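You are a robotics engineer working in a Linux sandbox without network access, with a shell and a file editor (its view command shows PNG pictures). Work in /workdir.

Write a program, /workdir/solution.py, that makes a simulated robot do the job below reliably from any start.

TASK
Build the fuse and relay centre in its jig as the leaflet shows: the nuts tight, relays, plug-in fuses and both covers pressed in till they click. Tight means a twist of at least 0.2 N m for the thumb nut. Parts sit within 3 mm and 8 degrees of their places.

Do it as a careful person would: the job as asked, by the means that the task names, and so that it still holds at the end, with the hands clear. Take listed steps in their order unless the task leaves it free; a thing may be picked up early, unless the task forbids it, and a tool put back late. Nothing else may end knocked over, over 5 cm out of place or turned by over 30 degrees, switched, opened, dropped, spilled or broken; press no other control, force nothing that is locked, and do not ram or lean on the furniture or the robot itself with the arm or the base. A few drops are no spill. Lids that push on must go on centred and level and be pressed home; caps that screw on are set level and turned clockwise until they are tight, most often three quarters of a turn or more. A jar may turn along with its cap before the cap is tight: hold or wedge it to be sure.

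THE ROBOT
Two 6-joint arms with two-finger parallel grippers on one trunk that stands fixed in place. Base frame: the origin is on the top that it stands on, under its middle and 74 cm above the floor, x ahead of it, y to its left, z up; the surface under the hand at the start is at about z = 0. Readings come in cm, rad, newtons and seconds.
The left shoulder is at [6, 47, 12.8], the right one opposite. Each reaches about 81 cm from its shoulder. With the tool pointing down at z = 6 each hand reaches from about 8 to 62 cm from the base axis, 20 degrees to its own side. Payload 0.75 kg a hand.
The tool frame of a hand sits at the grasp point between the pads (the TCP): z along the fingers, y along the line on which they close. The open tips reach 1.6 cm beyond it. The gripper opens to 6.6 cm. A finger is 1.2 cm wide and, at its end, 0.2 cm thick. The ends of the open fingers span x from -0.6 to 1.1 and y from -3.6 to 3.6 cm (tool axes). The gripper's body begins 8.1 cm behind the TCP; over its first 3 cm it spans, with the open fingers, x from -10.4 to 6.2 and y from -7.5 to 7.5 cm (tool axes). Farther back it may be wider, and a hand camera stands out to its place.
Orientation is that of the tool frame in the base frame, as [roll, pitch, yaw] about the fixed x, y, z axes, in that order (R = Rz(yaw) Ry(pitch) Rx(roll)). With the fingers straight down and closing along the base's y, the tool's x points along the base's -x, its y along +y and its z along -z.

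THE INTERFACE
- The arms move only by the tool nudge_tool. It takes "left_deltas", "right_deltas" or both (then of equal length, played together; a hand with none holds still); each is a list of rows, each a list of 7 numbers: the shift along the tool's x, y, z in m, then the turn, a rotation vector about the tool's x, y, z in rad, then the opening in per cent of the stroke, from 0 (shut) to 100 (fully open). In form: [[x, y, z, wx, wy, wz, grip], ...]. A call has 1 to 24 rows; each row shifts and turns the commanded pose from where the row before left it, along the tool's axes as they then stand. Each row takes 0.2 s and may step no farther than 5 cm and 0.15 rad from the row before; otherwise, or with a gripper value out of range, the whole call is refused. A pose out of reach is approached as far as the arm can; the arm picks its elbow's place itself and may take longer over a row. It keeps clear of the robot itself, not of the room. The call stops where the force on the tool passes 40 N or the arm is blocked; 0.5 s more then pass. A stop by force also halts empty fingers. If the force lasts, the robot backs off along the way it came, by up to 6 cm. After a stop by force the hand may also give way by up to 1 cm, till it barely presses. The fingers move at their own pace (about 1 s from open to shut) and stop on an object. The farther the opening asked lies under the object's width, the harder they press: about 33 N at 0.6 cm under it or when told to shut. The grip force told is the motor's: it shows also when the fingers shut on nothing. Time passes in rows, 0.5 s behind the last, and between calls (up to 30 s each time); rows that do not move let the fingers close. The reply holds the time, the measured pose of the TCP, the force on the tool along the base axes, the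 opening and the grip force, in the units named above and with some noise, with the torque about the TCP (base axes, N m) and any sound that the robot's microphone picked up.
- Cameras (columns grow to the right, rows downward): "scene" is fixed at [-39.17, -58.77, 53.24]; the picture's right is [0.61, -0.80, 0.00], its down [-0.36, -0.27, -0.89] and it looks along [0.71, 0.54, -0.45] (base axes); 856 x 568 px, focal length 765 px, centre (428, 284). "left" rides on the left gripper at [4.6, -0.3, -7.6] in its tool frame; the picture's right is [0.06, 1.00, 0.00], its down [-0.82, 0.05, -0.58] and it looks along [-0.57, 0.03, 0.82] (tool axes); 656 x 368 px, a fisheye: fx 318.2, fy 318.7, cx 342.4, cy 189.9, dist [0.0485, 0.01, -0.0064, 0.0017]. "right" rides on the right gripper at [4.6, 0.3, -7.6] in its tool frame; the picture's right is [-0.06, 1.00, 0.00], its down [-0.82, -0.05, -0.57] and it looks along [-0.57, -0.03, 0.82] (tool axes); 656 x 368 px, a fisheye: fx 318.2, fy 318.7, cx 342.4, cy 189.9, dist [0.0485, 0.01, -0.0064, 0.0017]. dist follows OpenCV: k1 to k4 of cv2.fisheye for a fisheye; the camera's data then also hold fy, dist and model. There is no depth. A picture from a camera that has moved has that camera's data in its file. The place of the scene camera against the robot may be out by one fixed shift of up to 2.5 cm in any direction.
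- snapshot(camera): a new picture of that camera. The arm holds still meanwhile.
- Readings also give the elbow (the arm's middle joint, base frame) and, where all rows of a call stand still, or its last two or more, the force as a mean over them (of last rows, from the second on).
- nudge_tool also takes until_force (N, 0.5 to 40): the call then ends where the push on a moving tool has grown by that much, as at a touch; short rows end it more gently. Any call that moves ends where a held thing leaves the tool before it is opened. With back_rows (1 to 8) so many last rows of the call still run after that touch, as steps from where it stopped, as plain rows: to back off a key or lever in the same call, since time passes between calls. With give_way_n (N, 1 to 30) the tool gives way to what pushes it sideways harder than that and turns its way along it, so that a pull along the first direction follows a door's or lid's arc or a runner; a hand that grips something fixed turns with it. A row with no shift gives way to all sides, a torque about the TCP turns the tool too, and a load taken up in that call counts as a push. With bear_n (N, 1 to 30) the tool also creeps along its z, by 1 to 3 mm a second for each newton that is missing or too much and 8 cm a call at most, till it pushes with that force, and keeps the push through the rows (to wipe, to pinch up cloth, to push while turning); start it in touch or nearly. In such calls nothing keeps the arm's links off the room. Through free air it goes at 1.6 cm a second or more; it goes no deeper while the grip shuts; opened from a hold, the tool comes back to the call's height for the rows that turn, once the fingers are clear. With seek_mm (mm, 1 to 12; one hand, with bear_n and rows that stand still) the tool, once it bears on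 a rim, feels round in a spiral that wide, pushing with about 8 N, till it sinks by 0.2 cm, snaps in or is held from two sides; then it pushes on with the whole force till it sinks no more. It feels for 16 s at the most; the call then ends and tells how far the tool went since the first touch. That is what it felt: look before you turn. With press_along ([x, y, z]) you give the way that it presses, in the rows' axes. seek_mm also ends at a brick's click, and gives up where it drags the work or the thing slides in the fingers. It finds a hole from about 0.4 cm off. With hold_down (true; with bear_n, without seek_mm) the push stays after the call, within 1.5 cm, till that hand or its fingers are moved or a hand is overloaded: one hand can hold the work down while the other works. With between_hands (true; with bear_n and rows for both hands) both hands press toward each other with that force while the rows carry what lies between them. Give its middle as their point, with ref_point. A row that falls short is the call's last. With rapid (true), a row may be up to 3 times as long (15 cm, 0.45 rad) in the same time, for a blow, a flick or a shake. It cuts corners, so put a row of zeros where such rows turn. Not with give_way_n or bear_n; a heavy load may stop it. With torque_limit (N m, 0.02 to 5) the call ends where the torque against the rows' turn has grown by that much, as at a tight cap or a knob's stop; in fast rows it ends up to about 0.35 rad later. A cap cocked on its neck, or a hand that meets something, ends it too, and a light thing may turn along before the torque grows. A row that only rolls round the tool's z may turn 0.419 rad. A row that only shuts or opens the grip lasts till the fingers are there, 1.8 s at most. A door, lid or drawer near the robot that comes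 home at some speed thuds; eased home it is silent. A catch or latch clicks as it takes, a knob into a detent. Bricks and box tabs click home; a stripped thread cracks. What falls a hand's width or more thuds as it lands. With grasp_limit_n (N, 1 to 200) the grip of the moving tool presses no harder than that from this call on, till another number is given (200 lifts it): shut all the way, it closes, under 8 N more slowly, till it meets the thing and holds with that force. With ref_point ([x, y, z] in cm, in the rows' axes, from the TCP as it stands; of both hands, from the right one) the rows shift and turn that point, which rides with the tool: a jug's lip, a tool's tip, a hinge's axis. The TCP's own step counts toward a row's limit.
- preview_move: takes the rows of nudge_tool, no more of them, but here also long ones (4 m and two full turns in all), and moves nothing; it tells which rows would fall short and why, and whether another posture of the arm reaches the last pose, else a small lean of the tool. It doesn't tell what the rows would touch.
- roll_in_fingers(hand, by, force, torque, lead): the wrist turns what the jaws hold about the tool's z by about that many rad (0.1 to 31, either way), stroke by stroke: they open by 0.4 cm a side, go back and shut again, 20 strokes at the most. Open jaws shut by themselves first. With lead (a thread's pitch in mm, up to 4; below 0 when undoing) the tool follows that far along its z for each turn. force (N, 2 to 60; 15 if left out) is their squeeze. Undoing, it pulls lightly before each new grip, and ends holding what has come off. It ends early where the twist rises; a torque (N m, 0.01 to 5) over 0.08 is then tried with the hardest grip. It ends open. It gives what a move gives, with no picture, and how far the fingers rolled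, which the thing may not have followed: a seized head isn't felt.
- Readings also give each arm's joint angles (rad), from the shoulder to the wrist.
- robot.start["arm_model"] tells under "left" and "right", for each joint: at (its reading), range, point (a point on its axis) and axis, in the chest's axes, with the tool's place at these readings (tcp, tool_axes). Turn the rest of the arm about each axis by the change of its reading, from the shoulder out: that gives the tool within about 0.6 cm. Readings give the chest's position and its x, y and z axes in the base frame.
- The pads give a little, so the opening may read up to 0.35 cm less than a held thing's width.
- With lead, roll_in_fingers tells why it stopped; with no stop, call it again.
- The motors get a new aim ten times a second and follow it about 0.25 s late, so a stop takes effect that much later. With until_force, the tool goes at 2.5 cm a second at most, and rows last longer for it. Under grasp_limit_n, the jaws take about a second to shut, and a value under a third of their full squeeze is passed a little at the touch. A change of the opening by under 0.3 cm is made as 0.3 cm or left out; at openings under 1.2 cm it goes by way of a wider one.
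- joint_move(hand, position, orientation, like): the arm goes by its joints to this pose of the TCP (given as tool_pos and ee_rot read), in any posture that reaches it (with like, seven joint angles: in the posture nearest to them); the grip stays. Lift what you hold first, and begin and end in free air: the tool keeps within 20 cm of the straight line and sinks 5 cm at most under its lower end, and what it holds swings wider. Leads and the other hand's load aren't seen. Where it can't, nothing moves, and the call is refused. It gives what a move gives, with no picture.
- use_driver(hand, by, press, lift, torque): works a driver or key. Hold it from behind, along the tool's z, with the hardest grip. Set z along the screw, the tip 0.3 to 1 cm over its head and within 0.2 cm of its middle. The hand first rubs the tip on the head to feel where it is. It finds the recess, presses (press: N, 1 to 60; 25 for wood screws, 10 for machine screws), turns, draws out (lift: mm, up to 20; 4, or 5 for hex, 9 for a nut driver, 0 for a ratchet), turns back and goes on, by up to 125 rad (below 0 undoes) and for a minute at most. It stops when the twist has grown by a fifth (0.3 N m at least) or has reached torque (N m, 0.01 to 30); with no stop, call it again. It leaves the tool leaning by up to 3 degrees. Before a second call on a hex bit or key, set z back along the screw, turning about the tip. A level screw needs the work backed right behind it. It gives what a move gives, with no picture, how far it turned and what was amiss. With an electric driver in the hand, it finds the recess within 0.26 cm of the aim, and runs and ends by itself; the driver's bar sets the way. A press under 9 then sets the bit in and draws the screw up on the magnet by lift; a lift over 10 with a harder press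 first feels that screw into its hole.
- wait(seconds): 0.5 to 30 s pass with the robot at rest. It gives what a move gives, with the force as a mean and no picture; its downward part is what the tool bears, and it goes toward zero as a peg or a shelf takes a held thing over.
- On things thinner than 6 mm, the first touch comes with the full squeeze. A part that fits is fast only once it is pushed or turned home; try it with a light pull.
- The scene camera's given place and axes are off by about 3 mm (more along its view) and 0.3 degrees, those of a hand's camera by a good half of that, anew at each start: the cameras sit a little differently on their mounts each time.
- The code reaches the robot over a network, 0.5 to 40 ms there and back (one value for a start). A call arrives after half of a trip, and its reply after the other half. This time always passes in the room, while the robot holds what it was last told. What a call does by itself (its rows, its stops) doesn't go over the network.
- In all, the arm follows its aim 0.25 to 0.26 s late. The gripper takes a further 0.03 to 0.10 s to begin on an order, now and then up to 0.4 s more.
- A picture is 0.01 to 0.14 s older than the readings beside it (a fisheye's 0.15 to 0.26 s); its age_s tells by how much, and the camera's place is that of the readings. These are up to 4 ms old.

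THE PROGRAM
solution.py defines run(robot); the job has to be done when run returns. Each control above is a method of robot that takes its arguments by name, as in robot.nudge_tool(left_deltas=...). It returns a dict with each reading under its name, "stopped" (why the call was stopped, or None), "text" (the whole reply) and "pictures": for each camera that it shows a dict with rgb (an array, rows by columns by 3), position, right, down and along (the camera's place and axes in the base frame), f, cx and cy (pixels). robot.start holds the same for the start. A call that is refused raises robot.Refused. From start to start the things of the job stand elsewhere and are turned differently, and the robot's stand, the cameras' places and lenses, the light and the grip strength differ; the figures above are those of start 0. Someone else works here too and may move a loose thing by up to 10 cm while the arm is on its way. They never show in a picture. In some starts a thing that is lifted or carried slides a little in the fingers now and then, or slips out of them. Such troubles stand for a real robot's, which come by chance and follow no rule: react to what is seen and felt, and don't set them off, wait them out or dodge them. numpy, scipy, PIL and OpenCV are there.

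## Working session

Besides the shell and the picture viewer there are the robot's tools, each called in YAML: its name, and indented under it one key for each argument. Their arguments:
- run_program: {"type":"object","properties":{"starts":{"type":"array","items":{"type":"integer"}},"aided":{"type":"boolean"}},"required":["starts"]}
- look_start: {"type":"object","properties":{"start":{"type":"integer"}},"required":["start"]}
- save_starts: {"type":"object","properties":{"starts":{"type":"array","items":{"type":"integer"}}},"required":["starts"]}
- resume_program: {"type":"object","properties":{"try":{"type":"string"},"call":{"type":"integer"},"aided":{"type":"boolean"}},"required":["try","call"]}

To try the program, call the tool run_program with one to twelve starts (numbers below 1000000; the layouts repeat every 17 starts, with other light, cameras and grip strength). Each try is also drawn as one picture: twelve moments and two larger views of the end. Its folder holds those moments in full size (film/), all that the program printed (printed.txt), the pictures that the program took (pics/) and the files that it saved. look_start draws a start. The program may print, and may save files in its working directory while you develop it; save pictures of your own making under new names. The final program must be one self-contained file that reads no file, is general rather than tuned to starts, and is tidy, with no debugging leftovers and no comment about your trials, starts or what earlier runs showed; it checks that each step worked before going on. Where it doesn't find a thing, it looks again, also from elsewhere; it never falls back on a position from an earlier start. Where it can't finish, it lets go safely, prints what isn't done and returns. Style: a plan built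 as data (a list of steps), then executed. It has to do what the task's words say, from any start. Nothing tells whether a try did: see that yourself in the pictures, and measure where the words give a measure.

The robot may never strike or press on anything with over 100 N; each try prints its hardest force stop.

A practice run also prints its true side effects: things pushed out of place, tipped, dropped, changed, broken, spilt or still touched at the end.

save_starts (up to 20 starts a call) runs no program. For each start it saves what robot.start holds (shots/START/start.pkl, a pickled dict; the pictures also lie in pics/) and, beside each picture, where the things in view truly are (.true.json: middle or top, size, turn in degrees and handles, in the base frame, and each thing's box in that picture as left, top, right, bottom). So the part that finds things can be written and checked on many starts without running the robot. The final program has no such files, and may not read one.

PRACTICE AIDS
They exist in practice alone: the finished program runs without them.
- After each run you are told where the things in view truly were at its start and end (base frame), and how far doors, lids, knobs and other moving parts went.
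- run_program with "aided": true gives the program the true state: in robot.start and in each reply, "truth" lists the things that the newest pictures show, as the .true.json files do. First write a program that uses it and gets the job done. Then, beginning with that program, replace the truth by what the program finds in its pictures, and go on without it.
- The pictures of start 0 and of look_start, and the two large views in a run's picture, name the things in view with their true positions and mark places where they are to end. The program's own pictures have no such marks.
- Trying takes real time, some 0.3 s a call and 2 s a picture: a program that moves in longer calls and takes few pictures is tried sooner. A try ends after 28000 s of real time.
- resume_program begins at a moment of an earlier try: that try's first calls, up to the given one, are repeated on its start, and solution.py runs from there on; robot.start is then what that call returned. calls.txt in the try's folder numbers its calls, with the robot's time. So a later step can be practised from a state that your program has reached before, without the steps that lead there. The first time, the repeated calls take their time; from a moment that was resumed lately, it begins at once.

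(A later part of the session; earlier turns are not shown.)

View /workdir/tmp/e1.png

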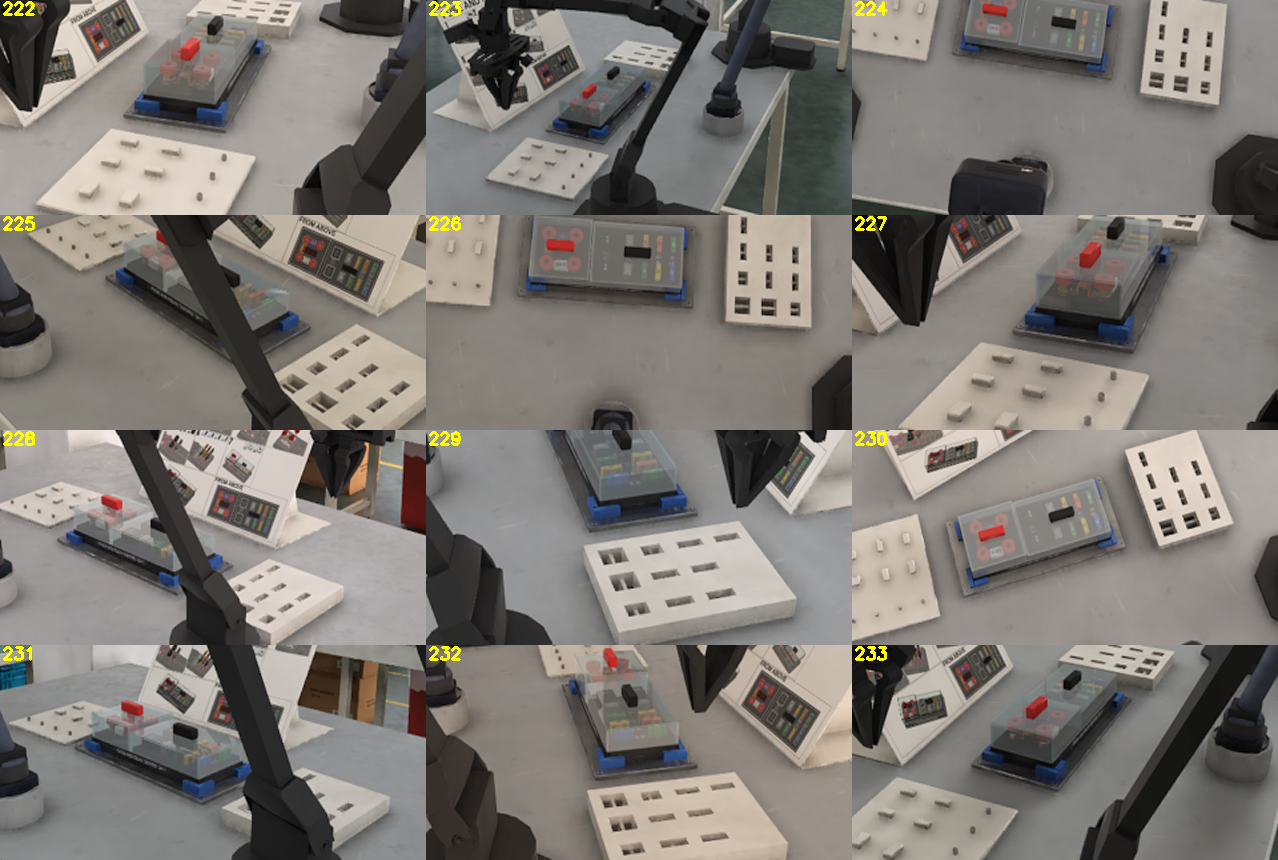

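View /workdir/tmp/e2.png

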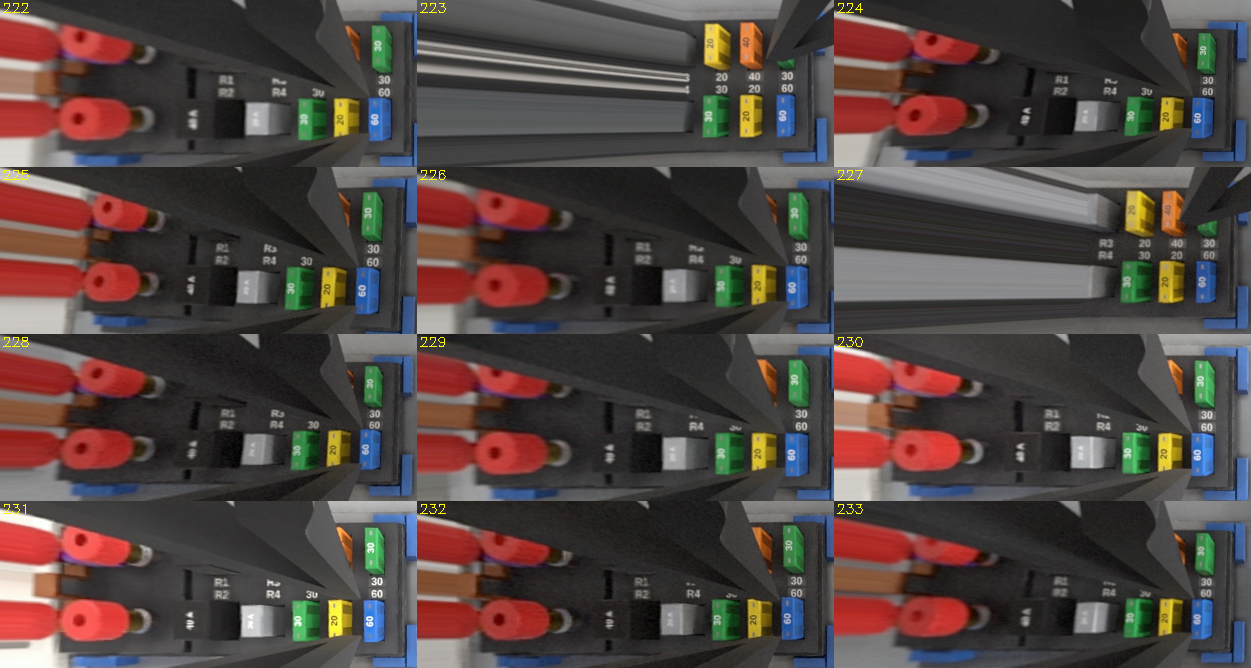

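View /workdir/tmp/e3.png

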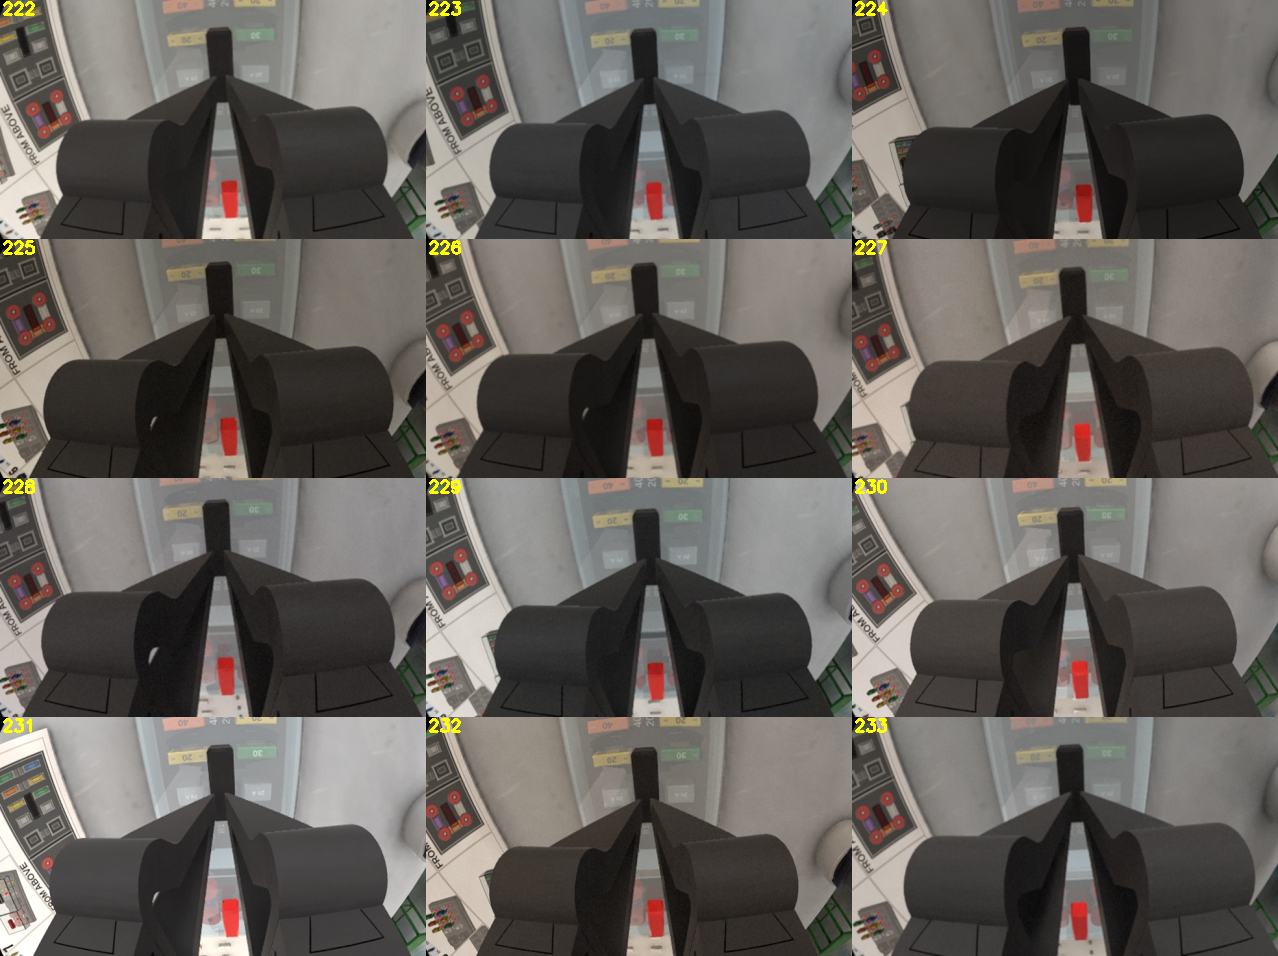

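View /workdir/tmp/e4.png

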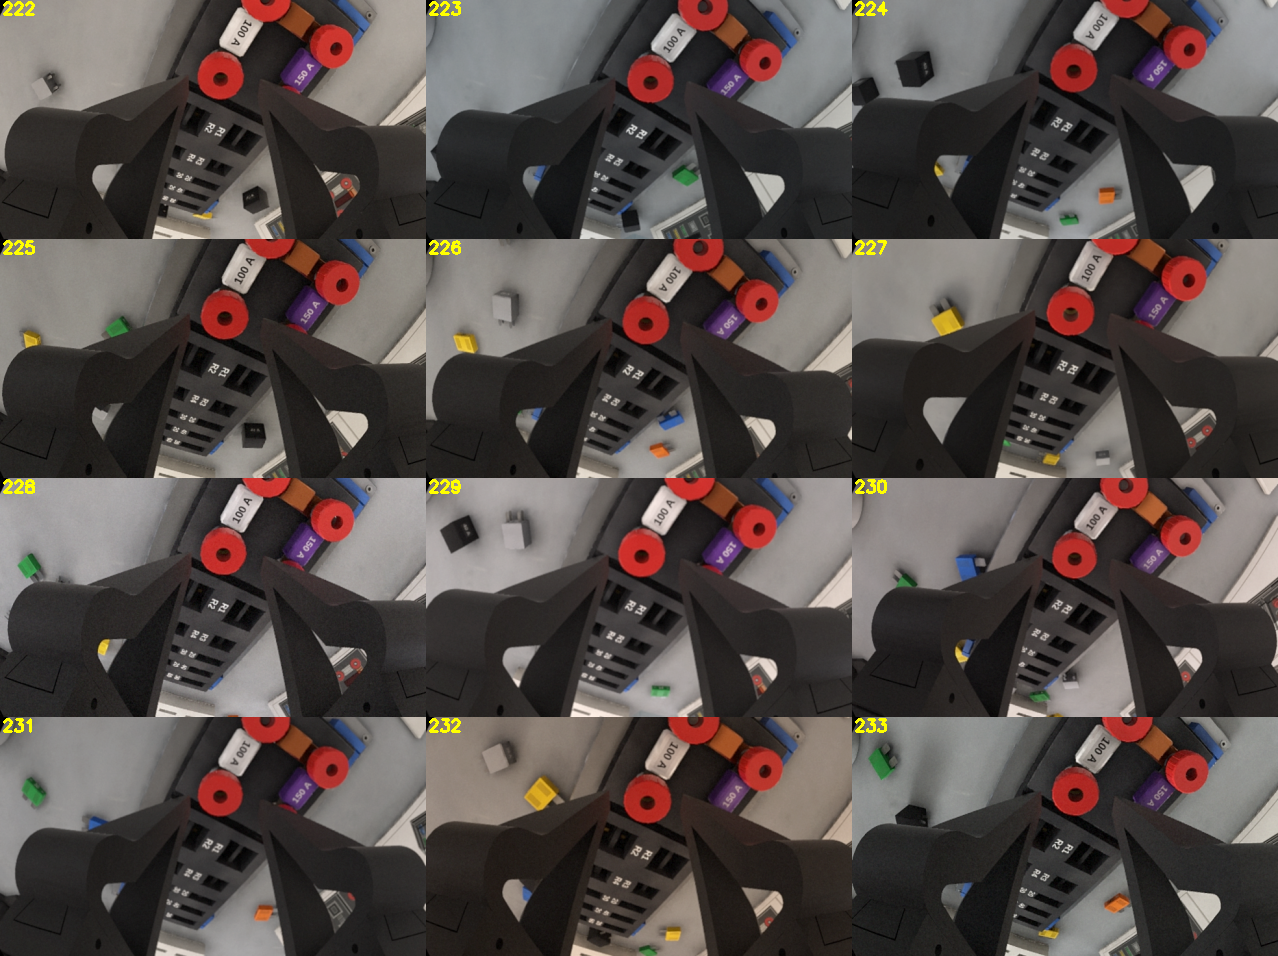

